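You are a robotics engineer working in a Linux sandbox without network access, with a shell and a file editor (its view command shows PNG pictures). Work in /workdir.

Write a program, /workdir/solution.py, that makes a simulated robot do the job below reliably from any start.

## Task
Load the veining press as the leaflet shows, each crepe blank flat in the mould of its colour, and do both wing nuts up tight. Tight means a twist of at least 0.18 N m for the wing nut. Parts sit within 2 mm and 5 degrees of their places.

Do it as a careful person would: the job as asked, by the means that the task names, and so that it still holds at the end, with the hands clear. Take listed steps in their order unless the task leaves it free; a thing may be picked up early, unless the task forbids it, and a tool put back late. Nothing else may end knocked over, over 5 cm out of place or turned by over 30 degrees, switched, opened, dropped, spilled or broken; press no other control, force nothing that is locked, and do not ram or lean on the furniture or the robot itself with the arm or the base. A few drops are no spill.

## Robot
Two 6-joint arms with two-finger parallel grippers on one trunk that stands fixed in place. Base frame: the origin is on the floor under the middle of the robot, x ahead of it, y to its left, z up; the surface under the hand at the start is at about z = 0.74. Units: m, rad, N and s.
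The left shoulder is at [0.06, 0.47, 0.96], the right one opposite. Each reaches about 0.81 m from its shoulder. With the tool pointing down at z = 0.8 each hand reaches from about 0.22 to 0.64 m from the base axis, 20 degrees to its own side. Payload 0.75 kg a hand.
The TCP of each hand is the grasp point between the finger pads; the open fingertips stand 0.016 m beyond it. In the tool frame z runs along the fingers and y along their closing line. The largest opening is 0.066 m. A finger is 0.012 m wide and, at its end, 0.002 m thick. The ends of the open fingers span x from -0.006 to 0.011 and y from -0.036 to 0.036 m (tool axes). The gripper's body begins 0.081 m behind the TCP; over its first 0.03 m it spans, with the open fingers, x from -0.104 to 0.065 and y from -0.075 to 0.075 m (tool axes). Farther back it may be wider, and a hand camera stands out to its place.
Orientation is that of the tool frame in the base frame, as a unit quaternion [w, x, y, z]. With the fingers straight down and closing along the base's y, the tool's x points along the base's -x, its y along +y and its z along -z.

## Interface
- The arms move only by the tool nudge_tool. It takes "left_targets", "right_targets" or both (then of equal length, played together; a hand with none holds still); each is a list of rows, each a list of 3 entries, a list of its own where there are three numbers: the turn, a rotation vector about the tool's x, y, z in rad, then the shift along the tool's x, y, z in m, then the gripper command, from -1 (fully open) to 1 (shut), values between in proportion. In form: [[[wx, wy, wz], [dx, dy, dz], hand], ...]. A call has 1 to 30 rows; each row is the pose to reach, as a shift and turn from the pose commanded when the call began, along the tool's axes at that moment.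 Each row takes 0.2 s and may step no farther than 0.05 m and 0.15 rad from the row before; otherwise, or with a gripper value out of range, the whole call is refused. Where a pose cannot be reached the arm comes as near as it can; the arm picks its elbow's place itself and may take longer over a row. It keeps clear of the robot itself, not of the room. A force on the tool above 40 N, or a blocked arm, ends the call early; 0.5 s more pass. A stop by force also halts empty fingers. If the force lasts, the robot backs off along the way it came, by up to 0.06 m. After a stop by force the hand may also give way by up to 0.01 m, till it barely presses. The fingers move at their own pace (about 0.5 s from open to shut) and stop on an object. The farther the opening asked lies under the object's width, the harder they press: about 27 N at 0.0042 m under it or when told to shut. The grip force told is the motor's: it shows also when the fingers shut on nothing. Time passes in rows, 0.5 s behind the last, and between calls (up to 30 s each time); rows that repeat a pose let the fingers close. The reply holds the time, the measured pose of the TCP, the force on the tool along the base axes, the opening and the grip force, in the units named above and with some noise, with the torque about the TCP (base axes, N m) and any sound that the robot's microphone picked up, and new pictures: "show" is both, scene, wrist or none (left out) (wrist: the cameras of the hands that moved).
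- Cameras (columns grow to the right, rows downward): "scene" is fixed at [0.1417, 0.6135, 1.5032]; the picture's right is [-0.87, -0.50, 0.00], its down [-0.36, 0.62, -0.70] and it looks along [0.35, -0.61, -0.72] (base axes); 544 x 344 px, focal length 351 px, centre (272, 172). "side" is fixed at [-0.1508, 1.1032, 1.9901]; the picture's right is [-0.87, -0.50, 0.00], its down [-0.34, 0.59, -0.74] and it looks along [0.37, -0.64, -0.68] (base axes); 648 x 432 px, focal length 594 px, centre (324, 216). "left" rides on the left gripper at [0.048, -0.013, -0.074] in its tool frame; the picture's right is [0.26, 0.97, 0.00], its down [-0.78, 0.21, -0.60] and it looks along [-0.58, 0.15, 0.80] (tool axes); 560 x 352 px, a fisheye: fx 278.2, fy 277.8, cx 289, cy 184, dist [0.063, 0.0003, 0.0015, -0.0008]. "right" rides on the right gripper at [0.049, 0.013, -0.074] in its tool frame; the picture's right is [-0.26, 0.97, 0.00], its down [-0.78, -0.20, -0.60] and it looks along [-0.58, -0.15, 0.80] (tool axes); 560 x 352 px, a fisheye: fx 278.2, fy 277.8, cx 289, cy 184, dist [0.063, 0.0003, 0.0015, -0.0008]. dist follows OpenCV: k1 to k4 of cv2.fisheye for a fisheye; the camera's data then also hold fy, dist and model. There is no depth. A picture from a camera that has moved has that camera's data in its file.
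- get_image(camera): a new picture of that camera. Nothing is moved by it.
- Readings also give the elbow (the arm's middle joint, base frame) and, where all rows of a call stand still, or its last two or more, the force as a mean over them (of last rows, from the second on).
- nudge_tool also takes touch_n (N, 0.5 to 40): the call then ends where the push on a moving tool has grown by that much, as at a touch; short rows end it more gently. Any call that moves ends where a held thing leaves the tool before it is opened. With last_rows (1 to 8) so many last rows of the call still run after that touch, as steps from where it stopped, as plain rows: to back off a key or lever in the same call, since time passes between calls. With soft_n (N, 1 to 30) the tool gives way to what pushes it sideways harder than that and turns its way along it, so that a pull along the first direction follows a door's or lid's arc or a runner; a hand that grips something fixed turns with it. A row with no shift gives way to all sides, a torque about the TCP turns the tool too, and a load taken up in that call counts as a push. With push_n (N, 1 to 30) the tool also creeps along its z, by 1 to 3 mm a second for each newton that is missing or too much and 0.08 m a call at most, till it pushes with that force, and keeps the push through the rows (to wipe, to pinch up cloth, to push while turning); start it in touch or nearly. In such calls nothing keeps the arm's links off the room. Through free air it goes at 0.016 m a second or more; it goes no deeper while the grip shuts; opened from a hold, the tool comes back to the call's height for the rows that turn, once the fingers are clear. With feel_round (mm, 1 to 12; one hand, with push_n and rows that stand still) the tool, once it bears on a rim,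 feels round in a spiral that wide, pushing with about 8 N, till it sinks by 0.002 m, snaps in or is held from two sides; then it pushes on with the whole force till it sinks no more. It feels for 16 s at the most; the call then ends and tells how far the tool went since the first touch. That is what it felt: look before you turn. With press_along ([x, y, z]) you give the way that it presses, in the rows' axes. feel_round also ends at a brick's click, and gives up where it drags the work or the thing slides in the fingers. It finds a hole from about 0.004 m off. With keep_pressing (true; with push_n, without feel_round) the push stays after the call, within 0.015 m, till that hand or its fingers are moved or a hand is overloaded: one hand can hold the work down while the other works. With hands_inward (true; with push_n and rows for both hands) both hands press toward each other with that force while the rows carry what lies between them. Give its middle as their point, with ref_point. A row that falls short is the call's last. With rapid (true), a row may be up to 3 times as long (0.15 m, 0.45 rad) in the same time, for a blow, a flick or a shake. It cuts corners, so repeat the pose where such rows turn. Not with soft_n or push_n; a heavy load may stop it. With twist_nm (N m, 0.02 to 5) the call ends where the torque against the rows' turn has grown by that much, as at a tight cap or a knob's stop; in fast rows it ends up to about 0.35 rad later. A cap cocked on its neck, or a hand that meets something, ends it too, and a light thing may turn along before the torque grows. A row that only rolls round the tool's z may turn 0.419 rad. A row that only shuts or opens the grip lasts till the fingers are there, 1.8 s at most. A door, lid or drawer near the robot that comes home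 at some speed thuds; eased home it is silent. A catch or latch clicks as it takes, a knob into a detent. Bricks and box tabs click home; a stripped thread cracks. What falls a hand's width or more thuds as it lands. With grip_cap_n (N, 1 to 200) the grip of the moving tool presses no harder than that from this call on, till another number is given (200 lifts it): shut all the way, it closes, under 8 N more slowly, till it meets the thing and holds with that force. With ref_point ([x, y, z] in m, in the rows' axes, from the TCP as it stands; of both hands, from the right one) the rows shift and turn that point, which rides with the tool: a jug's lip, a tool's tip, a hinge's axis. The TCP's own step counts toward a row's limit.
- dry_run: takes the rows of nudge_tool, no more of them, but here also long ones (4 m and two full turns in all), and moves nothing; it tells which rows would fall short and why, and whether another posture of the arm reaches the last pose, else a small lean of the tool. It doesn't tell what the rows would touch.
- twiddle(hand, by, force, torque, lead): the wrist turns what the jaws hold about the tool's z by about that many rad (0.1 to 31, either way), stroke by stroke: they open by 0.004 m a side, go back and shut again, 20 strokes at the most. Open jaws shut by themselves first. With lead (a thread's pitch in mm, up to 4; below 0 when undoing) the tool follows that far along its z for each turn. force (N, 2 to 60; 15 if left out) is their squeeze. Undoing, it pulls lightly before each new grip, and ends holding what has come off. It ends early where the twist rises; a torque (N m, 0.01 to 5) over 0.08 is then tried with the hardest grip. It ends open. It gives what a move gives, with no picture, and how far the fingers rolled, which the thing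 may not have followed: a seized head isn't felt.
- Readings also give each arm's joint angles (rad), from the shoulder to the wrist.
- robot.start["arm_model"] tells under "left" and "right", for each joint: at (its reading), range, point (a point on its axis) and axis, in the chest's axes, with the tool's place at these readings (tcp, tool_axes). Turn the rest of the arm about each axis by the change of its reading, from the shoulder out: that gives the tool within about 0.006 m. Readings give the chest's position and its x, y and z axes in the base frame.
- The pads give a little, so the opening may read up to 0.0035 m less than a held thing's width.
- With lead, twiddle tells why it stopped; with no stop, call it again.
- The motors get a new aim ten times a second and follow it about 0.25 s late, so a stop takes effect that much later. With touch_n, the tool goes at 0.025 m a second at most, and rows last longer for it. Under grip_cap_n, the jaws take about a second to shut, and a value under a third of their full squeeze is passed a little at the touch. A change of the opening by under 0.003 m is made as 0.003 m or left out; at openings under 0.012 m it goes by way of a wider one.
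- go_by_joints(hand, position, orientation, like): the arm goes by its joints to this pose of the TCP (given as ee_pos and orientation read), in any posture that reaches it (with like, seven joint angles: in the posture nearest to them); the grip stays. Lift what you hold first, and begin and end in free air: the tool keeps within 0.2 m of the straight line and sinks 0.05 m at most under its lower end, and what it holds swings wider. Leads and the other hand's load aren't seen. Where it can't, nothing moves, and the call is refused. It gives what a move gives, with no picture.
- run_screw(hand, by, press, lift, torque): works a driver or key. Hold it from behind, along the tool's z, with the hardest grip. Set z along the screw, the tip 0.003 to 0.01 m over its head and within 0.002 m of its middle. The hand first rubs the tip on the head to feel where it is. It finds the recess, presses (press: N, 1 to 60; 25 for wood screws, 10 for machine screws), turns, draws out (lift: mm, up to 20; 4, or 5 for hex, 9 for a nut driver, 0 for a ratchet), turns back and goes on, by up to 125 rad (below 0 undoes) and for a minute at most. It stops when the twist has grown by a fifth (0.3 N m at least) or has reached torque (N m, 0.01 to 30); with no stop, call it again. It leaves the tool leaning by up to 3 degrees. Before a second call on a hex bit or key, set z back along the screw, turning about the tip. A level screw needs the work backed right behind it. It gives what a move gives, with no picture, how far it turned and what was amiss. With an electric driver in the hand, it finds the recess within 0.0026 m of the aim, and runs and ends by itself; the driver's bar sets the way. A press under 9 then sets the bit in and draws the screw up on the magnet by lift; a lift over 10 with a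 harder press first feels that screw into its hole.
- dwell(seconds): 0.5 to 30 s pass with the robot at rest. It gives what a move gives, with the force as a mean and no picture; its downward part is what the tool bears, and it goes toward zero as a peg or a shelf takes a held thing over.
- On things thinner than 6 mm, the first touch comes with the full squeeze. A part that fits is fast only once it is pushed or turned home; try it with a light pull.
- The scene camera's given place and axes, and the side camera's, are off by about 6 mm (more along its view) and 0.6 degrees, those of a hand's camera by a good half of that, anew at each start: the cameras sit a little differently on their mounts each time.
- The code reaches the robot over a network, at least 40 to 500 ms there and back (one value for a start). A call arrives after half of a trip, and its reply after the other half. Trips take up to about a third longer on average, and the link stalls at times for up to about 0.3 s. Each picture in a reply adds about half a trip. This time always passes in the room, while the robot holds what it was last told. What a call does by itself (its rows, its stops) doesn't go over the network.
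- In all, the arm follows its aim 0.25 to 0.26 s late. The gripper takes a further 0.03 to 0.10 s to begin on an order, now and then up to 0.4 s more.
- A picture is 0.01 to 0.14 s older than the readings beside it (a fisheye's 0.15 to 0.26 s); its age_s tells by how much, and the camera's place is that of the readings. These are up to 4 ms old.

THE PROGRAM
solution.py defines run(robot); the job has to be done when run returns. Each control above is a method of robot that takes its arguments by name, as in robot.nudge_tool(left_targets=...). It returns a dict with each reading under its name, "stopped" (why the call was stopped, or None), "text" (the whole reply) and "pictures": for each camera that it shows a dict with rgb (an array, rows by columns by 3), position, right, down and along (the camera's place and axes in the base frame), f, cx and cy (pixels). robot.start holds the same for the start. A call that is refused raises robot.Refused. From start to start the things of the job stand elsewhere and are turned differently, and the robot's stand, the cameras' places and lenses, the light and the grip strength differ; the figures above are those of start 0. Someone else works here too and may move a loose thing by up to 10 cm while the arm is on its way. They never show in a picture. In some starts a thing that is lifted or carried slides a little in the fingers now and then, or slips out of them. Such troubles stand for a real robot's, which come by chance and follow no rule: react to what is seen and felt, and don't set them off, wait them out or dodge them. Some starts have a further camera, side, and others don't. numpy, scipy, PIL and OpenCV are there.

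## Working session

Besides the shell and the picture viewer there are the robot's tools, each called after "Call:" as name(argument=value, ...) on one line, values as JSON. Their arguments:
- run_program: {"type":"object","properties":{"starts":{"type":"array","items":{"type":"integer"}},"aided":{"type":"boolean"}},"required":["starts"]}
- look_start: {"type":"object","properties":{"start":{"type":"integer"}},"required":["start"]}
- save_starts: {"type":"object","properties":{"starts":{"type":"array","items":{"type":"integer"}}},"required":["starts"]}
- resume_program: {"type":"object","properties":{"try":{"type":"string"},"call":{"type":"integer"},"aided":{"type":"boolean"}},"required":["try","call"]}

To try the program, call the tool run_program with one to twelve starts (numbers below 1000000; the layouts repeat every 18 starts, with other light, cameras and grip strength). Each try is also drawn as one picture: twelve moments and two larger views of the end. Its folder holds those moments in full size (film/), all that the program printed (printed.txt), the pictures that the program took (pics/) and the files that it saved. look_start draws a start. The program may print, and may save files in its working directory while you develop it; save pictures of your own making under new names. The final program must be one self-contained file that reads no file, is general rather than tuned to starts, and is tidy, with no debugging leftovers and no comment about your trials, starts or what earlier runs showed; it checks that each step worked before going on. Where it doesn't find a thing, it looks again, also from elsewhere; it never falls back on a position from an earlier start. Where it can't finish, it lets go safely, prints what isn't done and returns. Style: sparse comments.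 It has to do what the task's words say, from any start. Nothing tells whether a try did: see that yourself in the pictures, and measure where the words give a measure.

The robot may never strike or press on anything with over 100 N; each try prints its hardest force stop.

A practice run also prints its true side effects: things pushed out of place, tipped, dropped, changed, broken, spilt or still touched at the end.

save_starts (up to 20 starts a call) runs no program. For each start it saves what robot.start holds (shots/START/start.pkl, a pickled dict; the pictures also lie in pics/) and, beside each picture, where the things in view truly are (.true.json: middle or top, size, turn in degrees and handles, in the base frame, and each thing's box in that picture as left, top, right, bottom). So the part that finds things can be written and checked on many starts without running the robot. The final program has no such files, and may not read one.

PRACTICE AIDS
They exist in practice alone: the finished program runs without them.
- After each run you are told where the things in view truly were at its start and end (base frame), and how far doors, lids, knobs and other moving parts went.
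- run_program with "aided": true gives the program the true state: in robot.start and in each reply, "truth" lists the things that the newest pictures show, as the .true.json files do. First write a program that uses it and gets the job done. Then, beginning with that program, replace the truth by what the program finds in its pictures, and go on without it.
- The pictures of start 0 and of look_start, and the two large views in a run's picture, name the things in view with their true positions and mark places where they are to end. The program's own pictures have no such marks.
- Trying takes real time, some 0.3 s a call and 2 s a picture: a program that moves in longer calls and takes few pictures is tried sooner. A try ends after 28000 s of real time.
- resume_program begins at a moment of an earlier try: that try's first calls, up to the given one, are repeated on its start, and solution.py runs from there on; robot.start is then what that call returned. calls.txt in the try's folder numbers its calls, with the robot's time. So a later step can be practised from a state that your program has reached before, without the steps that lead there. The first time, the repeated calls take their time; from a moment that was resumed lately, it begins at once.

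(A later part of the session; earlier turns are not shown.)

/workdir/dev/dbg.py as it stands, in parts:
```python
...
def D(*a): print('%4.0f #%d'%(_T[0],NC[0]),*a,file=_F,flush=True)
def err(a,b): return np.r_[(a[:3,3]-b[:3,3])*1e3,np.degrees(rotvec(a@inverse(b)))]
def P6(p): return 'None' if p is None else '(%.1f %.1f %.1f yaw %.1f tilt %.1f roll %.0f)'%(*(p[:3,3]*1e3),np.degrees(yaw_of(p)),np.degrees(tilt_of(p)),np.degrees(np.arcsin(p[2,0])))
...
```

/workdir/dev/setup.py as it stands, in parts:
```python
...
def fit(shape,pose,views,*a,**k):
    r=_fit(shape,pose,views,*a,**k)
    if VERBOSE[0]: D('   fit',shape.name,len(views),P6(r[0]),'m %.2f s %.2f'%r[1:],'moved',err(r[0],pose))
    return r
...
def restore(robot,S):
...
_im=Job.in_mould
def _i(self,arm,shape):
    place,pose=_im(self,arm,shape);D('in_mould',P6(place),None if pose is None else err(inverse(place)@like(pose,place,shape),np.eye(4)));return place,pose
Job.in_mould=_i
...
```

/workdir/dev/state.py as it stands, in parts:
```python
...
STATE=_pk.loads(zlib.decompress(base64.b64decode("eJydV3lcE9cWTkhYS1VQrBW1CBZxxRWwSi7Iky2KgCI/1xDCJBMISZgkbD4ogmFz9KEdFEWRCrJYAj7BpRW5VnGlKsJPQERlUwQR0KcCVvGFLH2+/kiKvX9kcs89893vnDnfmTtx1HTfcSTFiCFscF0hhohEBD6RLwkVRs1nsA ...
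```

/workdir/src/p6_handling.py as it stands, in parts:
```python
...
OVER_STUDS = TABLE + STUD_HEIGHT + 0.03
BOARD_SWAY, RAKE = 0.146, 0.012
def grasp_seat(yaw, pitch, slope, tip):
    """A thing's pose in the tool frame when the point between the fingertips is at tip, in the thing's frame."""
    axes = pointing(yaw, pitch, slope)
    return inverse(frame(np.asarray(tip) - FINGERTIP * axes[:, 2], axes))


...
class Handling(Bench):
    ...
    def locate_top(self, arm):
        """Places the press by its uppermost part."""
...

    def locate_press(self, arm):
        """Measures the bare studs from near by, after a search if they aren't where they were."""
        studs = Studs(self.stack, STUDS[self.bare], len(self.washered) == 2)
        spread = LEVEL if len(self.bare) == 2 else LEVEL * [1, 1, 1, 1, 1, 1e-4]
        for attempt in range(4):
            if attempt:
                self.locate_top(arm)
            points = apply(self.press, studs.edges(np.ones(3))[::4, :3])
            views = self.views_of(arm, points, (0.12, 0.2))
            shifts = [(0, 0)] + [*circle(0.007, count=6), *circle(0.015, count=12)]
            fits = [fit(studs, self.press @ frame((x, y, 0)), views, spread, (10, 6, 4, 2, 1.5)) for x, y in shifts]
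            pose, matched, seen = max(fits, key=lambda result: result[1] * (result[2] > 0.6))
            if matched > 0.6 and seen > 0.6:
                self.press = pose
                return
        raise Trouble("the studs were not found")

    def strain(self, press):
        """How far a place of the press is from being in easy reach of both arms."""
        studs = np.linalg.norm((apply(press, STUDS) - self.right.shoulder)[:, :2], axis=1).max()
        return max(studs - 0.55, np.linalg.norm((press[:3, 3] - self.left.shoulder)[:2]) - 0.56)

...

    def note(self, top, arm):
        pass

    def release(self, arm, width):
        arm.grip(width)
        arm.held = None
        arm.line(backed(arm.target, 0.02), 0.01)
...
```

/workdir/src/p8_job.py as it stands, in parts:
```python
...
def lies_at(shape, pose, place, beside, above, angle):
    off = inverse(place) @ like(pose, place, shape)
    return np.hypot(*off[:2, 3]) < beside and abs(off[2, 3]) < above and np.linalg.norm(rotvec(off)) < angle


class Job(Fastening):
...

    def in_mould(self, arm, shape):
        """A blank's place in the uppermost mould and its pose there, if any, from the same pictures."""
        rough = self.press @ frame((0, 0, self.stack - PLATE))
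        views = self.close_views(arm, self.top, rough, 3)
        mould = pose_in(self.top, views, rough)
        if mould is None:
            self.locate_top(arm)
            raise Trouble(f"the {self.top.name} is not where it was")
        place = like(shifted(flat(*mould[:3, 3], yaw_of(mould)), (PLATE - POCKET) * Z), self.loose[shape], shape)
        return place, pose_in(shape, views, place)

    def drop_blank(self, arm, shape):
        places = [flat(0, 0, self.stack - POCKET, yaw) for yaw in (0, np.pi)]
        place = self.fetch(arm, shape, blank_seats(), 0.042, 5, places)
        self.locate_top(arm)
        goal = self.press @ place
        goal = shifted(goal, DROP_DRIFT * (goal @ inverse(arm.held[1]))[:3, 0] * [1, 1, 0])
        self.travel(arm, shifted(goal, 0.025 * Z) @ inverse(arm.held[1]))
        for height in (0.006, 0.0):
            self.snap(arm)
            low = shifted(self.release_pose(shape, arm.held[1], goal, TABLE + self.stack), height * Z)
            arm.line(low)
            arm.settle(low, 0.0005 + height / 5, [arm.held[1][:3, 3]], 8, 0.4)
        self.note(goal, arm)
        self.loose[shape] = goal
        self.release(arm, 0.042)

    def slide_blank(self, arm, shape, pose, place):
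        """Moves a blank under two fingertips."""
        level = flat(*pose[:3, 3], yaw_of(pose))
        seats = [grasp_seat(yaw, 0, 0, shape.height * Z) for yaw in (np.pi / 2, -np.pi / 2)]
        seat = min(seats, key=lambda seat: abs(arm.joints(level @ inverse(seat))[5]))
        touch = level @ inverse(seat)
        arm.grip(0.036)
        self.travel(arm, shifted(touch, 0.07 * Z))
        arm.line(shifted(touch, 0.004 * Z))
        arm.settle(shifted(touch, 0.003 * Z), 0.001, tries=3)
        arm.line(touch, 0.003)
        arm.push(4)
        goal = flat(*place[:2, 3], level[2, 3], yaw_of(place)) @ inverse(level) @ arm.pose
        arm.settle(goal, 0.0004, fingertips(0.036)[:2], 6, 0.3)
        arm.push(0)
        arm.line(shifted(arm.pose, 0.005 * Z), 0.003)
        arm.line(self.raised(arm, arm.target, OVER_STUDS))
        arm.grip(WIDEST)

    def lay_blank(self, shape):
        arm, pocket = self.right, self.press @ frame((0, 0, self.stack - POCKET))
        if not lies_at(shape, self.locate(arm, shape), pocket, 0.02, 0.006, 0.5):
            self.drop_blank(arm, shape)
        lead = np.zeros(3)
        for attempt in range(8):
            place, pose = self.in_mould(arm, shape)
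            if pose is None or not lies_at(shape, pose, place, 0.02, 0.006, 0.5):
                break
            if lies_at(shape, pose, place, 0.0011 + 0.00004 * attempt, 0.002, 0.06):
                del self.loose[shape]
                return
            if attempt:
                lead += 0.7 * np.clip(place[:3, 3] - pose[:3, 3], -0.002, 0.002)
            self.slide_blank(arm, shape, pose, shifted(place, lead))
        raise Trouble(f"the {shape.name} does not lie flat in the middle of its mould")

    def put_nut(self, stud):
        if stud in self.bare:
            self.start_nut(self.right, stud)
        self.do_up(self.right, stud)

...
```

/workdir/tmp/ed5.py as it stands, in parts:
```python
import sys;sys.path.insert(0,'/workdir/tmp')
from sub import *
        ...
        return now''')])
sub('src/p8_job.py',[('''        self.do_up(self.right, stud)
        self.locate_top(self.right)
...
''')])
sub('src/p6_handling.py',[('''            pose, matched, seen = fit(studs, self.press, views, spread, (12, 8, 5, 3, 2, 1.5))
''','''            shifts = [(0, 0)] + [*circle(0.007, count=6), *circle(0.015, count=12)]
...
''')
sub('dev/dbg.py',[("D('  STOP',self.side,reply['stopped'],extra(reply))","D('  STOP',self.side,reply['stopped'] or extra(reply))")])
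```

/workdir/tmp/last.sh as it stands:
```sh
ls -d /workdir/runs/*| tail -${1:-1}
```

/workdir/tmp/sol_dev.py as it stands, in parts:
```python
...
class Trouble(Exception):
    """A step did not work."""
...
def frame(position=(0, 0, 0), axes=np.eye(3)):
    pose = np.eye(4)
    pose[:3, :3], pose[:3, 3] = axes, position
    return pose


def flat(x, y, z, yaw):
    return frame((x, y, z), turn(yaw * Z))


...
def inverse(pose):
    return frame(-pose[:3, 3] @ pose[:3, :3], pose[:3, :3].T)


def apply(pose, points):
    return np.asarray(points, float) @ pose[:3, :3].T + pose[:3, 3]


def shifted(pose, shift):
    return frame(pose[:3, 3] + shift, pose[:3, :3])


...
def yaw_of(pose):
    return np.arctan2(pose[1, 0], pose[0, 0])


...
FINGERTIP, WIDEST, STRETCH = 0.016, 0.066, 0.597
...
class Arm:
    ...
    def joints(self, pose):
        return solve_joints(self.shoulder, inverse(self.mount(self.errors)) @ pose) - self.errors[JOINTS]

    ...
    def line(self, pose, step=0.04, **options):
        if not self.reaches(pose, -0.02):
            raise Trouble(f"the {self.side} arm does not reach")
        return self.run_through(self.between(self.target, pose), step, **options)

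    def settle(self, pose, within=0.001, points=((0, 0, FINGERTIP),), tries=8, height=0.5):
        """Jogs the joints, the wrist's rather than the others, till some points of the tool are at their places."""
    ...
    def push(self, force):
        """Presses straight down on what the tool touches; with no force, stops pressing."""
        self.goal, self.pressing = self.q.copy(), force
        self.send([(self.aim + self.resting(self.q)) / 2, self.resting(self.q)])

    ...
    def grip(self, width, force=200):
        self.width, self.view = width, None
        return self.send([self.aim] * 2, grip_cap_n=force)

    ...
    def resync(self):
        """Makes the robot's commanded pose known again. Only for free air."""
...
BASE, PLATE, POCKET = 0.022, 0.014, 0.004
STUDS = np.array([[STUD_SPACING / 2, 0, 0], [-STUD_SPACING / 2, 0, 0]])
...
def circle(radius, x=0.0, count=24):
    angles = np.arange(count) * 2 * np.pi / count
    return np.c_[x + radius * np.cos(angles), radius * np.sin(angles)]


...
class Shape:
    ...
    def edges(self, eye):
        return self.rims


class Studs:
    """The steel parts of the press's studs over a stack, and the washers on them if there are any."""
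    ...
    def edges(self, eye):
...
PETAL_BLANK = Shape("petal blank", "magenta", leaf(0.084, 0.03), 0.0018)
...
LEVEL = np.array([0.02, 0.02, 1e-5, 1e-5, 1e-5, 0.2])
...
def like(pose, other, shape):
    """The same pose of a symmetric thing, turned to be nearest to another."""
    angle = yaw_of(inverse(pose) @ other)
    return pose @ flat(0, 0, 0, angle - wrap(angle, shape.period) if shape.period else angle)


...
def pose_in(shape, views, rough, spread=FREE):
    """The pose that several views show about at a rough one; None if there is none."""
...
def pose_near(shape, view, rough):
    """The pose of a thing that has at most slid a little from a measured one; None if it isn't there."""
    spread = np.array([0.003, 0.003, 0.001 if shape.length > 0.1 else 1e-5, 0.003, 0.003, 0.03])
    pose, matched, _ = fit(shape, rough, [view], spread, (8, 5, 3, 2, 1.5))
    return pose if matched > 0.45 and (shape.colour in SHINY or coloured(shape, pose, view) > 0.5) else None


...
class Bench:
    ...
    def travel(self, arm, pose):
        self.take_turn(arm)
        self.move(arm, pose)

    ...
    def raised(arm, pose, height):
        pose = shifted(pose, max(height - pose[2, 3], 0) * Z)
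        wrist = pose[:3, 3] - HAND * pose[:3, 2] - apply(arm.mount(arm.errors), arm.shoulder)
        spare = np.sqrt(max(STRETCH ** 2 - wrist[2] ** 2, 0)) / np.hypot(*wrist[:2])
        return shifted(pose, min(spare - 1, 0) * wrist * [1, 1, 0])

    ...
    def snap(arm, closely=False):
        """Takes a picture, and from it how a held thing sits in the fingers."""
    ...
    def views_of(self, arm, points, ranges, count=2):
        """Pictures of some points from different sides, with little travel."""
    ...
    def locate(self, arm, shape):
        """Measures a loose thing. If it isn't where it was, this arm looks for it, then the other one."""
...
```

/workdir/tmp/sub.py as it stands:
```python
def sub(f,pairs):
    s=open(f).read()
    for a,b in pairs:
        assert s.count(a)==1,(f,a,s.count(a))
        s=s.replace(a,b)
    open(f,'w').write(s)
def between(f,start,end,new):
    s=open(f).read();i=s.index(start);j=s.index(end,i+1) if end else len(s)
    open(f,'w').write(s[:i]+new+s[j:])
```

```bash
cd /workdir; cat > tmp/ed.py <<'E'
import sys;sys.path.insert(0,'/workdir/tmp')
from sub import *
between('src/p6_handling.py','    def locate_press(','    def strain(','''    def studs(self):
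        """The bare studs, and some points on them."""
        studs = Studs(self.stack, STUDS[self.bare], len(self.washered) == 2)
        return studs, apply(self.press, studs.edges(np.ones(3))[::4, :3])

    def press_in(self, views):
        """The pose of the press by its bare studs; None if they aren't about where they were."""
        studs, spread = self.studs()[0], LEVEL if len(self.bare) == 2 else LEVEL * [1, 1, 1, 1, 1, 1e-4]
        shifts = [(0, 0), *circle(0.007, count=6), *circle(0.015, count=12)]
        fits = [fit(studs, self.press @ frame((x, y, 0)), views, spread, (10, 6, 4, 2, 1.5)) for x, y in shifts]
        pose, matched, seen = max(fits, key=lambda result: result[1] * (result[2] > 0.6))
        return pose if matched > 0.6 and seen > 0.6 else None

    def locate_press(self, arm):
        """Measures the bare studs from near by, after a search if they aren't where they were."""
        for attempt in range(4):
            if attempt:
                self.locate_top(arm)
            pose = self.press_in(self.views_of(arm, self.studs()[1], (0.12, 0.2)))
            if pose is not None:
                self.press = pose
                return
        raise Trouble("the studs were not found")

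''')
between('src/p8_job.py','    def in_mould(','    def drop_blank(','''    def in_mould(self, arm, shape):
        """A blank's place and its pose there, if any, from the same pictures, and half the mould's play on the studs.

        The place lies between the middle of the mould and that of the press.
        """
        rough = self.press @ frame((0, 0, self.stack - PLATE))
        views = self.views_of(arm, np.vstack([apply(rough, self.top.rims[::5, :3]), self.studs()[1]]), (0.17, 0.25), 3)
        mould, press = pose_in(self.top, views, rough), self.press_in(views)
        if mould is None:
            self.locate_top(arm)
            raise Trouble(f"the {self.top.name} is not where it was")
        play = 0 * Z if press is None else np.clip((press - mould)[:3, 3] * [0.5, 0.5, 0], -0.0006, 0.0006)
        place = like(shifted(flat(*mould[:3, 3], yaw_of(mould)), play + (PLATE - POCKET) * Z), self.loose[shape], shape)
        return place, pose_in(shape, views, place), play

''')
between('src/p8_job.py','    def slide_blank(','    def put_nut(','''    def slide_blank(self, arm, shape, pose, place):
        """Moves a blank under two fingertips, one on each side of its wire, and watches it go."""
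        def watch(rough):
            seen = pose_near(shape, self.snap(arm), rough)
            if seen is None:
                raise Trouble(f"the {shape.name} is not under the fingers")
            return flat(*seen[:2, 3], rough[2, 3], yaw_of(seen))

        now, place = (flat(*each[:2, 3], place[2, 3], yaw_of(each)) for each in (pose, place))
        touches = [now @ inverse(grasp_seat(yaw, 0, 0, shape.height * Z)) for yaw in (0, np.pi)]
        touch = min(touches, key=lambda touch: abs(arm.joints(touch)[5]))
        arm.grip(RAKE)
        self.travel(arm, shifted(touch, 0.07 * Z))
        arm.line(shifted(touch, 0.005 * Z))
        now, motion = watch(now), place @ inverse(now)
        goal = motion @ now
        for _ in range(4):
            arm.settle(shifted(touch, 0.004 * Z), 0.001, tries=3)
            arm.line(shifted(touch, -0.002 * Z), 0.003)
            arm.push(7)
            for _ in range(5):
                now = watch(now)
                self.note2('pressed', now, goal)
                if lies_at(shape, now, goal, 0.0003, 1, 0.03):
                    break
                arm.settle(goal @ inverse(now) @ arm.pose, 0.00025, tries=2, height=0)
            arm.push(0)
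            arm.line(shifted(arm.pose, 0.005 * Z), 0.003)
            now = watch(now)
            self.note2('lifted', now, goal)
            if lies_at(shape, now, goal, 0.00045, 1, 0.04):
                break
        arm.line(self.raised(arm, arm.target, OVER_STUDS))
        arm.grip(WIDEST)

    def lay_blank(self, shape):
        arm, pocket = self.right, self.press @ frame((0, 0, self.stack - POCKET))
        if not lies_at(shape, self.locate(arm, shape), pocket, 0.02, 0.006, 0.5):
            self.drop_blank(arm, shape)
        for attempt in range(6):
            place, pose, play = self.in_mould(arm, shape)
            if pose is None or not lies_at(shape, pose, place, 0.02, 0.006, 0.5):
                break
            if all(lies_at(shape, pose, shifted(place, off), 0.0011 + 0.0001 * attempt, 0.002, 0.05) for off in (play, -play)):
                del self.loose[shape]
                return
            self.slide_blank(arm, shape, pose, place)
        raise Trouble(f"the {shape.name} does not lie flat in the middle of its mould")

''')
sub('src/p6_handling.py',[("    def note(self, top, arm):\n        pass\n","    def note(self, top, arm):\n        pass\n\n    def note2(self, *a):\n        pass\n")])
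sub('dev/dbg.py',[("place,pose=_im(self,arm,shape);D('in_mould',P6(place),None if pose is None else err(inverse(place)@like(pose,place,shape),np.eye(4)));return place,pose",
"place,pose,play=_im(self,arm,shape);D('in_mould',P6(place),None if pose is None else err(like(pose,place,shape),place),'play',play[:2]*1e3);return place,pose,play\nJob.note2=lambda s,t,a,b:D('    ',t,err(a,b)[[0,1,5]],'tip z %.1f'%((apply(s.right.pose,(0,0,FINGERTIP))-a[:3,3])[2]*1e3))")])
E
python3 tmp/ed.py; cat > dev/e39.py <<'E'
@guarded
def run(robot):
    J=restore(robot,STATE);arm=J.right;arm.resync();J.parked={J.left};shape=PETAL_BLANK
    J.loose[shape]=J.press@frame((0,0,J.stack-POCKET))
    place,pose,_=J.in_mould(arm,shape)
    for k,(dx,dy) in enumerate([(0,0),(1.0,-1.0),(0,0),(-1,0.5),(-0.5,-1),(0,0)]):
        D('want',dx,dy);J.slide_blank(arm,shape,pose,shifted(place,(dx/1e3,dy/1e3,0)))
        place,pose,_=J.in_mould(arm,shape)
E
./build.sh dev/dbg.py dev/setup.py dev/state.py dev/e39.py
```

```text
Traceback (most recent call last):
  File "/workdir/tmp/ed.py", line 95, in <module>
    sub('dev/dbg.py',[("place,pose=_im(self,arm,shape);D('in_mould',P6(place),None if pose is None else err(inverse(place)@like(pose,place,shape),np.eye(4)));return place,pose",
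    ~~~^^^^^^^^^^^^^^^^^^^^^^^^^^^^^^^^^^^^^^^^^^^^^^^^^^^^^^^^^^^^^^^^^^^^^^^^^^^^^^^^^^^^^^^^^^^^^^^^^^^^^^^^^^^^^^^^^^^^^^^^^^^^^^^^^^^^^^^^^^^^^^^^^^^^^^^^^^^^^^^^^^^^^^^^^^
  File "/workdir/tmp/sub.py", line 4, in sub
    assert s.count(a)==1,(f,a,s.count(a))
           ^^^^^^^^^^^^^
AssertionError: ('dev/dbg.py', "place,pose=_im(self,arm,shape);D('in_mould',P6(place),None if pose is None else err(inverse(place)@like(pose,place,shape),np.eye(4)));return place,pose", 0)
```

Call:
resume_program(try="060_start7", call=444, aided=true)

```text
start 7: the program ran to its end; ended at 1079 s after 11 calls; force stops 0; side effects: none; picture: runs/064_start7/film.png
truly, at the start (base frame, m): veining press base middle [0.591, 0.035, 0.788], turned -55.0 degrees; leaf mould middle [0.567, 0.282, 0.773], turned -84.0 degrees; wired leaf blank middle [0.691, -0.347, 0.767], turned -90.0 degrees; petal mould middle [0.416, 0.266, 0.773], turned -84.0 degrees; wired petal blank middle [0.626, -0.347, 0.767], turned -90.0 degrees; cover mould middle [0.643, 0.29, 0.773], turned -84.0 degrees; pressure plate middle [0.492, 0.274, 0.773], turned -84.0 degrees; thick washer middle [0.491, -0.287, 0.767], turned -90.0 degrees; thick washer middle [0.491, -0.407, 0.767], turned -90.0 degrees; wing nut middle [0.608, -0.166, 0.748], turned -178.0 degrees; wing nut middle [0.511, -0.357, 0.766], turned 68.0 degrees; blank board middle [0.591, -0.347, 0.755], turned -90.0 degrees; mould board middle [0.529, 0.278, 0.753], turned -84.0 degrees; blue linen napkin middle [0.527, -0.61, 0.76], its own corners [[0.514, -0.612, 0.741], [0.455, -0.666, 0.741], [0.544, -0.642, 0.787], [0.643, -0.587, 0.741]], 16% lying open
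truly, at the end (base frame, m): veining press base middle [0.311, -0.043, 0.788], turned -176.0 degrees; leaf mould middle [0.31, -0.043, 0.769], turned -176.0 degrees; petal mould middle [0.311, -0.044, 0.783], turned -176.0 degrees; wired petal blank middle [0.311, -0.043, 0.787], turned 4.0 degrees; cover mould middle [0.643, 0.29, 0.773], turned -84.0 degrees; pressure plate middle [0.492, 0.274, 0.773], turned -84.0 degrees; thick washer middle [0.451, -0.291, 0.767], turned -95.0 degrees; thick washer middle [0.44, -0.411, 0.767], turned -95.0 degrees; wing nut middle [0.608, -0.166, 0.748], turned -178.0 degrees; wing nut middle [0.466, -0.361, 0.766], turned 63.0 degrees; mould board middle [0.529, 0.278, 0.753], turned -84.0 degrees; blank board middle [0.545, -0.361, 0.755], turned -95.0 degrees; yellow t-shirt middle [0.568, 0.568, 0.775], its own corners (two of the hem, then the upper outer ends) [[0.628, 0.593, 0.741], [0.578, 0.546, 0.741], [0.464, 0.58, 0.742], [0.544, 0.608, 0.741]], the middle of its top edge [0.553, 0.589, 0.817], 17% lying open
```

```bash
cd /workdir; cat $(sh tmp/last.sh)/dbg.txt | cut -c10-170 | head -90
```

```text
Traceback (most recent call last):
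olution.py", line 2125, in run
f(robot)
~^^^^^^^
olution.py", line 2237, in run
,pose,_=J.in_mould(arm,shape)
        ~~~~~~~~~~^^^^^^^^^^^
olution.py", line 2204, in _i
,pose=_im(self,arm,shape);D('in_mould',P6(place),None if pose is None else err(inverse(place)@like(pose,place,shape),np.eye(4)));return place,pose
^^^^^
r: too many values to unpack (expected 2)

cpu 2 MB 127
```

```bash
cd /workdir; ls; ls src dev; wc -l src/*; cat build.sh; cat dev/dbg.py
```

```text
__pycache__
build.sh
dev
pics
runs
shots
solution.py
src
start0
tmp
dev:
dbg.py
e1.py
e10.py
e11.py
e12.py
e12b.py
e13.py
e14.py
e15.py
e16.py
e17.py
e18.py
e19.py
e2.py
e20.py
e21.py
e22.py
e23.py
e24.py
e25.py
e26.py
e27.py
e28.py
e29.py
e3.py
e30.py
e31.py
e32.py
e33.py
e34.py
e35.py
e36.py
e37.py
e38.py
e39.py
e4.py
e5.py
e6.py
e7.py
e8.py
e9.py
full.py
kin.py
lib0.py
setup.py
state.py
vis0.py

src:
p1_base.py
p2_arm.py
p3_vision.py
p4_nut.py
p5_bench.py
p6_handling.py
p7_nuts.py
p8_job.py
   177 src/p1_base.py
   198 src/p2_arm.py
   427 src/p3_vision.py
   188 src/p4_nut.py
   278 src/p5_bench.py
   344 src/p6_handling.py
   216 src/p7_nuts.py
   268 src/p8_job.py
  2096 total
#!/bin/sh
cd /workdir; cat src/p[1-8]*.py "$@" > solution.py; python3 -m py_compile solution.py
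import pickle as _pk, time as _tm, traceback as _tb
np.set_printoptions(precision=2,suppress=True,linewidth=200)
_F=open('dbg.txt','w');STORE=[];VIEWS=[];_T=[0.0];NC=[0]
def D(*a): print('%4.0f #%d'%(_T[0],NC[0]),*a,file=_F,flush=True)
def err(a,b): return np.r_[(a[:3,3]-b[:3,3])*1e3,np.degrees(rotvec(a@inverse(b)))]
def P6(p): return 'None' if p is None else '(%.1f %.1f %.1f yaw %.1f tilt %.1f roll %.0f)'%(*(p[:3,3]*1e3),np.degrees(yaw_of(p)),np.degrees(tilt_of(p)),np.degrees(np.arcsin(p[2,0])))
def extra(o): return [l for l in o['text'].split('\n') if not l.startswith(('left_','right_','time','chest','left joints','right joints'))]
def dump(x=None): _pk.dump(dict(store=STORE,views=VIEWS,x=x),open('log.pkl','wb'))
_read=Arm.read
def _r(self,reply):
    _read(self,reply)
    if reply is not self.robot.start: NC[0]+=1
    _T[0]=reply['time']
    if reply['stopped'] or 'out of reach' in reply['text']: D('  STOP',self.side,reply['stopped'] or extra(reply))
    for side,p in (reply.get('pictures') or {}).items():
        if side==self.side: VIEWS.append(dict(n=NC[0],side=side,pic=dict(p,rgb=cv2.imencode('.png',np.asarray(p['rgb'],np.uint8))[1]),errors=self.errors.copy(),seat=getattr(self,'seat',None),tones=self.table_tones,opening=self.opening,q=self.q.copy()))
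Arm.read=_r
def trace(cls,name,show=lambda r:P6(r) if isinstance(r,np.ndarray) else str(r)[:60]):
    f=getattr(cls,name)
    def g(self,*a,**k):
        d=' '.join(getattr(x,'name',getattr(x,'side','')) for x in a).strip()
        try: r=f(self,*a,**k)
        except Trouble as e: D(name,d,'TROUBLE',e);raise
        D(name,d,'->',show(r));return r
    setattr(cls,name,g)
def guarded(f):
    def run(robot):
        t=_tm.process_time()
        try: f(robot)
        except Exception: D(_tb.format_exc())
        import resource;D('cpu %.0f'%(_tm.process_time()-t),'MB',resource.getrusage(0).ru_maxrss//1024);dump()
    return run
_sw=Arm.swivel
def _sww(self,a): D('swivel',self.side,'%.1f deg'%np.degrees(a));return _sw(self,a)
Arm.swivel=_sww
```

```bash
cd /workdir; cat src/p1_base.py src/p2_arm.py
```

```text
"""Loads the veining press in the leaflet's order and does both wing nuts up tight."""
import contextlib
import functools
import itertools

import cv2
import numpy as np
from scipy.spatial.transform import Rotation

TABLE = 0.74
BOARD_TOP = TABLE + 0.018
X, Y, Z = np.eye(3)


class Trouble(Exception):
    """A step did not work."""


class NotFound(Trouble):
    """A thing was not seen anywhere."""


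# ---------------------------------------------------------------- geometry

def turn(vector):
    vector = np.asarray(vector, float)
    angle = np.sqrt(vector @ vector)
    if angle < 1e-12:
        return np.eye(3)
    x, y, z = vector / angle
    k = np.array([[0, -z, y], [z, 0, -x], [-y, x, 0]])
    return np.eye(3) + np.sin(angle) * k + (1 - np.cos(angle)) * k @ k


def rotvec(matrix):
    return Rotation.from_matrix(matrix[:3, :3]).as_rotvec()


def frame(position=(0, 0, 0), axes=np.eye(3)):
    pose = np.eye(4)
    pose[:3, :3], pose[:3, 3] = axes, position
    return pose


def flat(x, y, z, yaw):
    return frame((x, y, z), turn(yaw * Z))


def twist(vector):
    return frame(vector[:3], turn(vector[3:6]))


def inverse(pose):
    return frame(-pose[:3, 3] @ pose[:3, :3], pose[:3, :3].T)


def apply(pose, points):
    return np.asarray(points, float) @ pose[:3, :3].T + pose[:3, 3]


def shifted(pose, shift):
    return frame(pose[:3, 3] + shift, pose[:3, :3])


def turned(pose, vector, about):
    """The pose after a turn about a point, both given in the base frame."""
    r = turn(vector)
    return frame(about + r @ (pose[:3, 3] - about), r @ pose[:3, :3])


def nudged(pose, change, axes):
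    """The pose after a shift along some axes and a turn about them."""
    return shifted(turned(pose, axes @ change[3:], pose[:3, 3]), axes @ change[:3])


def blend(start, end, part):
    axes = start[:3, :3] @ turn(part * rotvec(inverse(start) @ end))
    return frame(start[:3, 3] + part * (end[:3, 3] - start[:3, 3]), axes)


def apart(a, b):
    """Distance and angle between two poses."""
    return np.linalg.norm(a[:3, 3] - b[:3, 3]), np.linalg.norm(rotvec(inverse(a) @ b))


def yaw_of(pose):
    return np.arctan2(pose[1, 0], pose[0, 0])


def tilt_of(pose):
    return np.arccos(np.clip(pose[2, 2], -1, 1))


def heading(angle):
    return np.array([np.cos(angle), np.sin(angle), 0])


def unit(vector):
    return vector / np.linalg.norm(vector, axis=-1, keepdims=True)


def cheapest_first(options):
    return [option for _, option in sorted(options, key=lambda option: option[0])]


def wrap(angle, period=2 * np.pi):
    return (angle + period / 2) % period - period / 2


def pointing(yaw, pitch=0.0, slope=0.0):
    """Axes of a tool that points down with its camera looking along yaw.

    Pitch swings the fingertips forward about the closing line, slope swings them to the left.
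    """
    return turn(yaw * Z) @ turn(slope * X) @ turn(-pitch * Y) @ np.diag([-1.0, 1, -1])


# ---------------------------------------------------------------- arm model

UPPER_ARM, FOREARM, HAND, KINK = 0.30585, 0.3, 0.19974, 0.19595
FINGERTIP, WIDEST, STRETCH = 0.016, 0.066, 0.597
LOWEST = np.array([-2.9, -1.7, 0.46, -2.9, 0.12, -2.98])
HIGHEST = np.array([2.9, 1.205, 2.9, 2.9, 2.13, 2.98])
SAG = np.array([0, 2.9, 2.2, 3.0, 3.0, 0]) * 1e-3
FRICTION = np.array([5.5, 1.5, 3.0, 4.5, 5.0, 6.0]) * 1e-3
FRICTION_PER_LOAD = np.array([0, 1.5, 1.2, 1.5, 1.5, 0]) * 1e-3
JOG_SCATTER = np.array([1.2, 1.5, 1.8, 1.2, 1.2, 1.2]) * 1e-3

# What is calibrated: joint zeros, the camera's seat, its lens, and the arm's mount.
JOINTS, CAMERA, LENS, MOUNT = slice(0, 6), slice(6, 12), slice(12, 15), slice(15, 21)
ERROR_SPREAD = np.r_[0.002, 0.02, 0.02, 0.04, 0.04, 0.06, [0.004] * 3, [0.007] * 3,
                     2.5, 2.5, 0.005, 1e-6, 1e-6, 0.003, 0.01, 0.01, 1e-6]


def chain(shoulder, q):
    """Points on the joints' axes, the axes, and the pose of the TCP."""
    waist = turn(q[0] * Z)
    elbow = shoulder + UPPER_ARM * (waist @ turn((q[1] + KINK) * Y))[:, 2]
    forearm = waist @ turn((q[1] + q[2]) * Y)
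    wrist = elbow + FOREARM * forearm[:, 2]
    rolled = forearm @ turn(q[3] * Z)
    tool = rolled @ turn(q[4] * Y) @ turn(q[5] * Z)
    points = np.array([shoulder, shoulder, elbow, wrist, wrist, wrist])
    axes = np.array([Z, waist[:, 1], waist[:, 1], forearm[:, 2], rolled[:, 1], tool[:, 2]])
    return points, axes, frame(wrist + HAND * tool[:, 2], tool)


def forward(shoulder, q):
    return chain(shoulder, q)[2]


def jacobian(shoulder, q, point):
    points, axes, _ = chain(shoulder, q)
    return np.vstack([np.cross(axes, point - points).T, axes.T])


def solve_joints(shoulder, pose):
    wrist = pose[:3, 3] - HAND * pose[:3, 2] - shoulder
    cosine = (wrist @ wrist - UPPER_ARM ** 2 - FOREARM ** 2) / (2 * UPPER_ARM * FOREARM)
    bend = np.arccos(np.clip(cosine, -1, 1))
    waist = np.arctan2(wrist[1], wrist[0])
    lift = (np.arctan2(np.hypot(wrist[0], wrist[1]), wrist[2]) - KINK
            - np.arctan2(FOREARM * np.sin(bend), UPPER_ARM + FOREARM * np.cos(bend)))
    m = (turn(waist * Z) @ turn((lift + bend + KINK) * Y)).T @ pose[:3, :3]
    return np.array([waist, lift, bend + KINK, np.arctan2(m[1, 2], m[0, 2]),
                     np.arccos(np.clip(m[2, 2], -1, 1)), np.arctan2(m[2, 1], -m[2, 0])])


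def gravity_load(shoulder, q):
    points, axes, tool = chain(shoulder, q)
    hand = points[3] + 0.09 * tool[:3, 2] - 0.015 * tool[:3, 0]
    load = np.zeros(6)
    for centre, mass, joints in ((points[1:3].mean(0), 0.8, 2), (points[2:4].mean(0), 0.7, 3), (hand, 0.9, 6)):
        load[:joints] += (axes * np.cross(centre - points, -9.81 * mass * Z)).sum(1)[:joints]
    return load


class Arm:
    """One arm, steered joint by joint so that sag, friction and joint offsets can be made up for."""

    def __init__(self, robot, side):
        self.robot, self.side = robot, side
        self.sign = 1 if side == "left" else -1
        self.shoulder = np.array([0.06, 0.47 * self.sign, 0.96])
        self.joint_signs = np.array([-1, 1, 1, -1, 1, -1]) if side == "left" else np.ones(6)
        self.errors = np.zeros(len(ERROR_SPREAD))
        self.groups = []
        self.table_tones = None
        self.trim = np.zeros(6)
        self.width, self.pressing = WIDEST, 0
        self.read(robot.start)
        self.goal, self.aim = self.q.copy(), self.q.copy()
        self.seat = inverse(self.pose) @ camera_of(robot.start["pictures"][side])
        self.view = None
        self.held, self.pinched = None, 0.0

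    def read(self, reply):
        self.reply = reply
        w, x, y, z = reply[self.side + "_orientation"]
        told = frame(reply[self.side + "_ee_pos"], Rotation.from_quat([x, y, z, w]).as_matrix())
        q = np.delete(reply[self.side + "_joint angles"], 2) * self.joint_signs
        pose = forward(self.shoulder, q)
        weights = np.repeat([1 / 0.00006, 1 / 0.0006], 3)
        miss = np.r_[told[:3, 3] - pose[:3, 3], rotvec(told @ inverse(pose))] * weights
        j = jacobian(self.shoulder, q, pose[:3, 3]) * weights[:, None]
        self.q = q + np.linalg.solve(j.T @ j + np.eye(6) / 0.0004 ** 2, j.T @ miss)
        self.opening = reply[self.side + "_opening"]

    def mount(self, errors):
        foot = np.r_[self.shoulder[:2], TABLE]
        return frame(foot) @ twist(errors[MOUNT]) @ frame(-foot)

    def swivel(self, angle):
        """Corrects the waist's zero. Returns the motion that this gives all that the arm has measured."""
        before = self.mount(self.errors)
        self.errors[MOUNT][3:] = rotvec(turn(angle * Z) @ before[:3, :3])
        motion = turned(np.eye(4), angle * Z, self.shoulder)
        for group in self.groups:
            group[0] = motion @ group[0]
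        return motion

    def placed(self, q, errors=None):
        """Where the tool truly is at these readings."""
        errors = self.errors if errors is None else errors
        return self.mount(errors) @ forward(self.shoulder, q + errors[JOINTS])

    @property
    def pose(self):
        return self.placed(self.q)

    @property
    def target(self):
        return self.placed(self.goal)

    def joints(self, pose):
        return solve_joints(self.shoulder, inverse(self.mount(self.errors)) @ pose) - self.errors[JOINTS]

    def reaches(self, pose, margin=0.0):
        q = self.joints(pose)
        return all(np.all((LOWEST + margin < v) & (v < HIGHEST - margin)) for v in (q, q + self.errors[JOINTS]))

    def resting(self, q):
        """The aim that holds the joints here with no load on their friction."""
        load = gravity_load(self.shoulder, q)
        if self.pressing:
            load += self.pressing * jacobian(self.shoulder, q, forward(self.shoulder, q)[:3, 3])[2]
        return q - SAG * load - self.trim

    def drag(self, q):
        return FRICTION + FRICTION_PER_LOAD * abs(gravity_load(self.shoulder, q))

    def send(self, aims, **options):
        """Plays joint aims as rows. Returns False if the robot ended a call early."""
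        steps = []
        for aim in aims:
            last = steps[-1] if steps else self.aim
            distance, angle = apart(forward(self.shoulder, last), forward(self.shoulder, aim))
            count = int(max(distance / 0.044, angle / 0.135)) + 1
            steps += [last + (aim - last) * (k + 1) / count for k in range(count)]
        for first in range(0, len(steps), 30):
            part = steps[first:first + 30]
            origin = inverse(forward(self.shoulder, self.aim))
            moves = [origin @ forward(self.shoulder, aim) for aim in part]
            if not self.call([(rotvec(m), m[:3, 3]) for m in moves], part[-1], **options):
                return False
        return True

    def call(self, moves, aim, **options):
        grip = float(np.clip(1 - 2 * self.width / WIDEST, -1, 1))
        rows = [[[float(v) for v in spin], [float(v) for v in shift], grip] for spin, shift in moves]
        self.read(self.robot.nudge_tool(**{self.side + "_targets": rows}, **options))
        self.aim = aim
        if self.reply["stopped"] or "out of reach" in self.reply["text"]:
            self.goal, self.aim = self.q.copy(), self.resting(self.q)
            return False
        return True

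    def follow(self, path, ease=True, **options):
        """Runs through joint readings, each aim set ahead against the friction, and eases off at the end."""
        aims = []
        for q in path:
            aims.append(self.resting(q) + self.drag(q) * np.clip((q - self.goal) / 3e-4, -1, 1))
            self.goal = q
        return self.send(aims + [self.resting(self.goal)] * ease, **options)

    def between(self, start, end):
        """Joint readings along a straight line."""
        distance, angle = apart(start, end)
        count = int(max(distance / 0.01, angle / 0.05)) + 1
        return [self.joints(blend(start, end, (k + 1) / count)) for k in range(count)]

    def run_through(self, path, step=0.04, **options):
        """Follows a path at so much a row, starting and ending gently."""
        path = np.array([self.goal] + list(path))
        poses = [forward(self.shoulder, q) for q in path]
        lengths = np.cumsum([0] + [max(d, a * 0.32) + 1e-7 for d, a in map(apart, poses, poses[1:])])
        for count in range(1, 400):
            speeds = np.minimum(step, np.minimum(0.012 * np.arange(1, count + 1), 0.003 * np.arange(count, 0, -1) ** 1.6))
            if speeds.sum() >= lengths[-1]:
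                break
        marks = np.cumsum(speeds) * lengths[-1] / speeds.sum()
        return self.follow(np.array([np.interp(marks, lengths, joint) for joint in path.T]).T, **options)

    def line(self, pose, step=0.04, **options):
        if not self.reaches(pose, -0.02):
            raise Trouble(f"the {self.side} arm does not reach")
        return self.run_through(self.between(self.target, pose), step, **options)

    def settle(self, pose, within=0.001, points=((0, 0, FINGERTIP),), tries=8, height=0.5):
        """Jogs the joints, the wrist's rather than the others, till some points of the tool are at their places."""
        gain, last, weights = np.array([1, 1.25, 1, 1, 1, 1]), np.zeros(6), np.array([1, 1, height])
        for left in range(tries, -1, -1):
            now = apply(self.pose, points)
            off, askew = (apply(pose, points) - now) * weights, rotvec(pose @ inverse(self.pose))
            if np.linalg.norm(off, axis=1).max() < within and np.linalg.norm(askew) < 0.02 or not left:
                break
            slopes = [jacobian(self.shoulder, self.q, point) for point in now]
            rows = np.vstack([j[:3] * weights[:, None] for j in slopes] + [0.03 * slopes[0][3:]])
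            wanted, options = np.r_[off.ravel(), 0.03 * askew], []
            for chosen in itertools.product((0, 1), repeat=6):
                step = np.linalg.solve((rows * chosen).T @ (rows * chosen) + 1e-5 * np.eye(6), (rows * chosen).T @ wanted)
                options.append((np.sum((rows @ step - wanted) ** 2) + np.sum((rows * chosen * JOG_SCATTER) ** 2), step))
            step = cheapest_first(options)[0]
            way = np.sign(step)
            gain, last = gain + 0.15 * (way * last > 0) - 0.1 * (way * last < 0), way
            goal = self.q + step
            if not self.send([self.resting(goal) + gain * way * self.drag(goal), self.resting(goal)]):
                break
            self.trim += 0.1 * abs(way) * np.clip(self.q - goal, -0.005, 0.005)
        self.goal = self.q.copy()
        return np.linalg.norm(off, axis=1).max()

    def push(self, force):
        """Presses straight down on what the tool touches; with no force, stops pressing."""
        self.goal, self.pressing = self.q.copy(), force
        self.send([(self.aim + self.resting(self.q)) / 2, self.resting(self.q)])

    def roll(self, angle, step=0.3, **options):
        """Turns the last joint alone. Returns False if that was stopped."""
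        count = int(abs(angle) / step) + 1
        self.goal = self.goal + angle * np.eye(6)[5]
        moves = [(angle * (k + 1) / count * Z, 0 * Z) for k in range(count)]
        return self.call(moves, self.aim + angle * np.eye(6)[5], **options)

    @property
    def torque(self):
        """What resists a clockwise turn of the downward tool."""
        return self.reply[self.side + "_torque"][2]

    def grip(self, width, force=200):
        self.width, self.view = width, None
        return self.send([self.aim] * 2, grip_cap_n=force)

    def look(self):
        """A picture taken while the arm stood still."""
        for _ in range(4):
            before = self.pose
            self.send([self.aim], show="wrist")
            distance, angle = apart(before, self.pose)
            if distance < 0.0004 and angle < 0.0015:
                break
        self.view = View(self.reply["pictures"][self.side], self)
        return self.view

    def resync(self):
        """Makes the robot's commanded pose known again. Only for free air."""
        aim = self.resting(self.q)
        pose = forward(self.shoulder, aim)
        x, y, z, w = Rotation.from_matrix(pose[:3, :3]).as_quat()
        like = np.insert(aim * self.joint_signs, 2, 0)
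        self.read(self.robot.go_by_joints(hand=self.side, position=pose[:3, 3].tolist(),
                                          orientation=[float(v) for v in (w, x, y, z)], like=like.tolist()))
        self.goal, self.aim = self.q.copy(), aim
```

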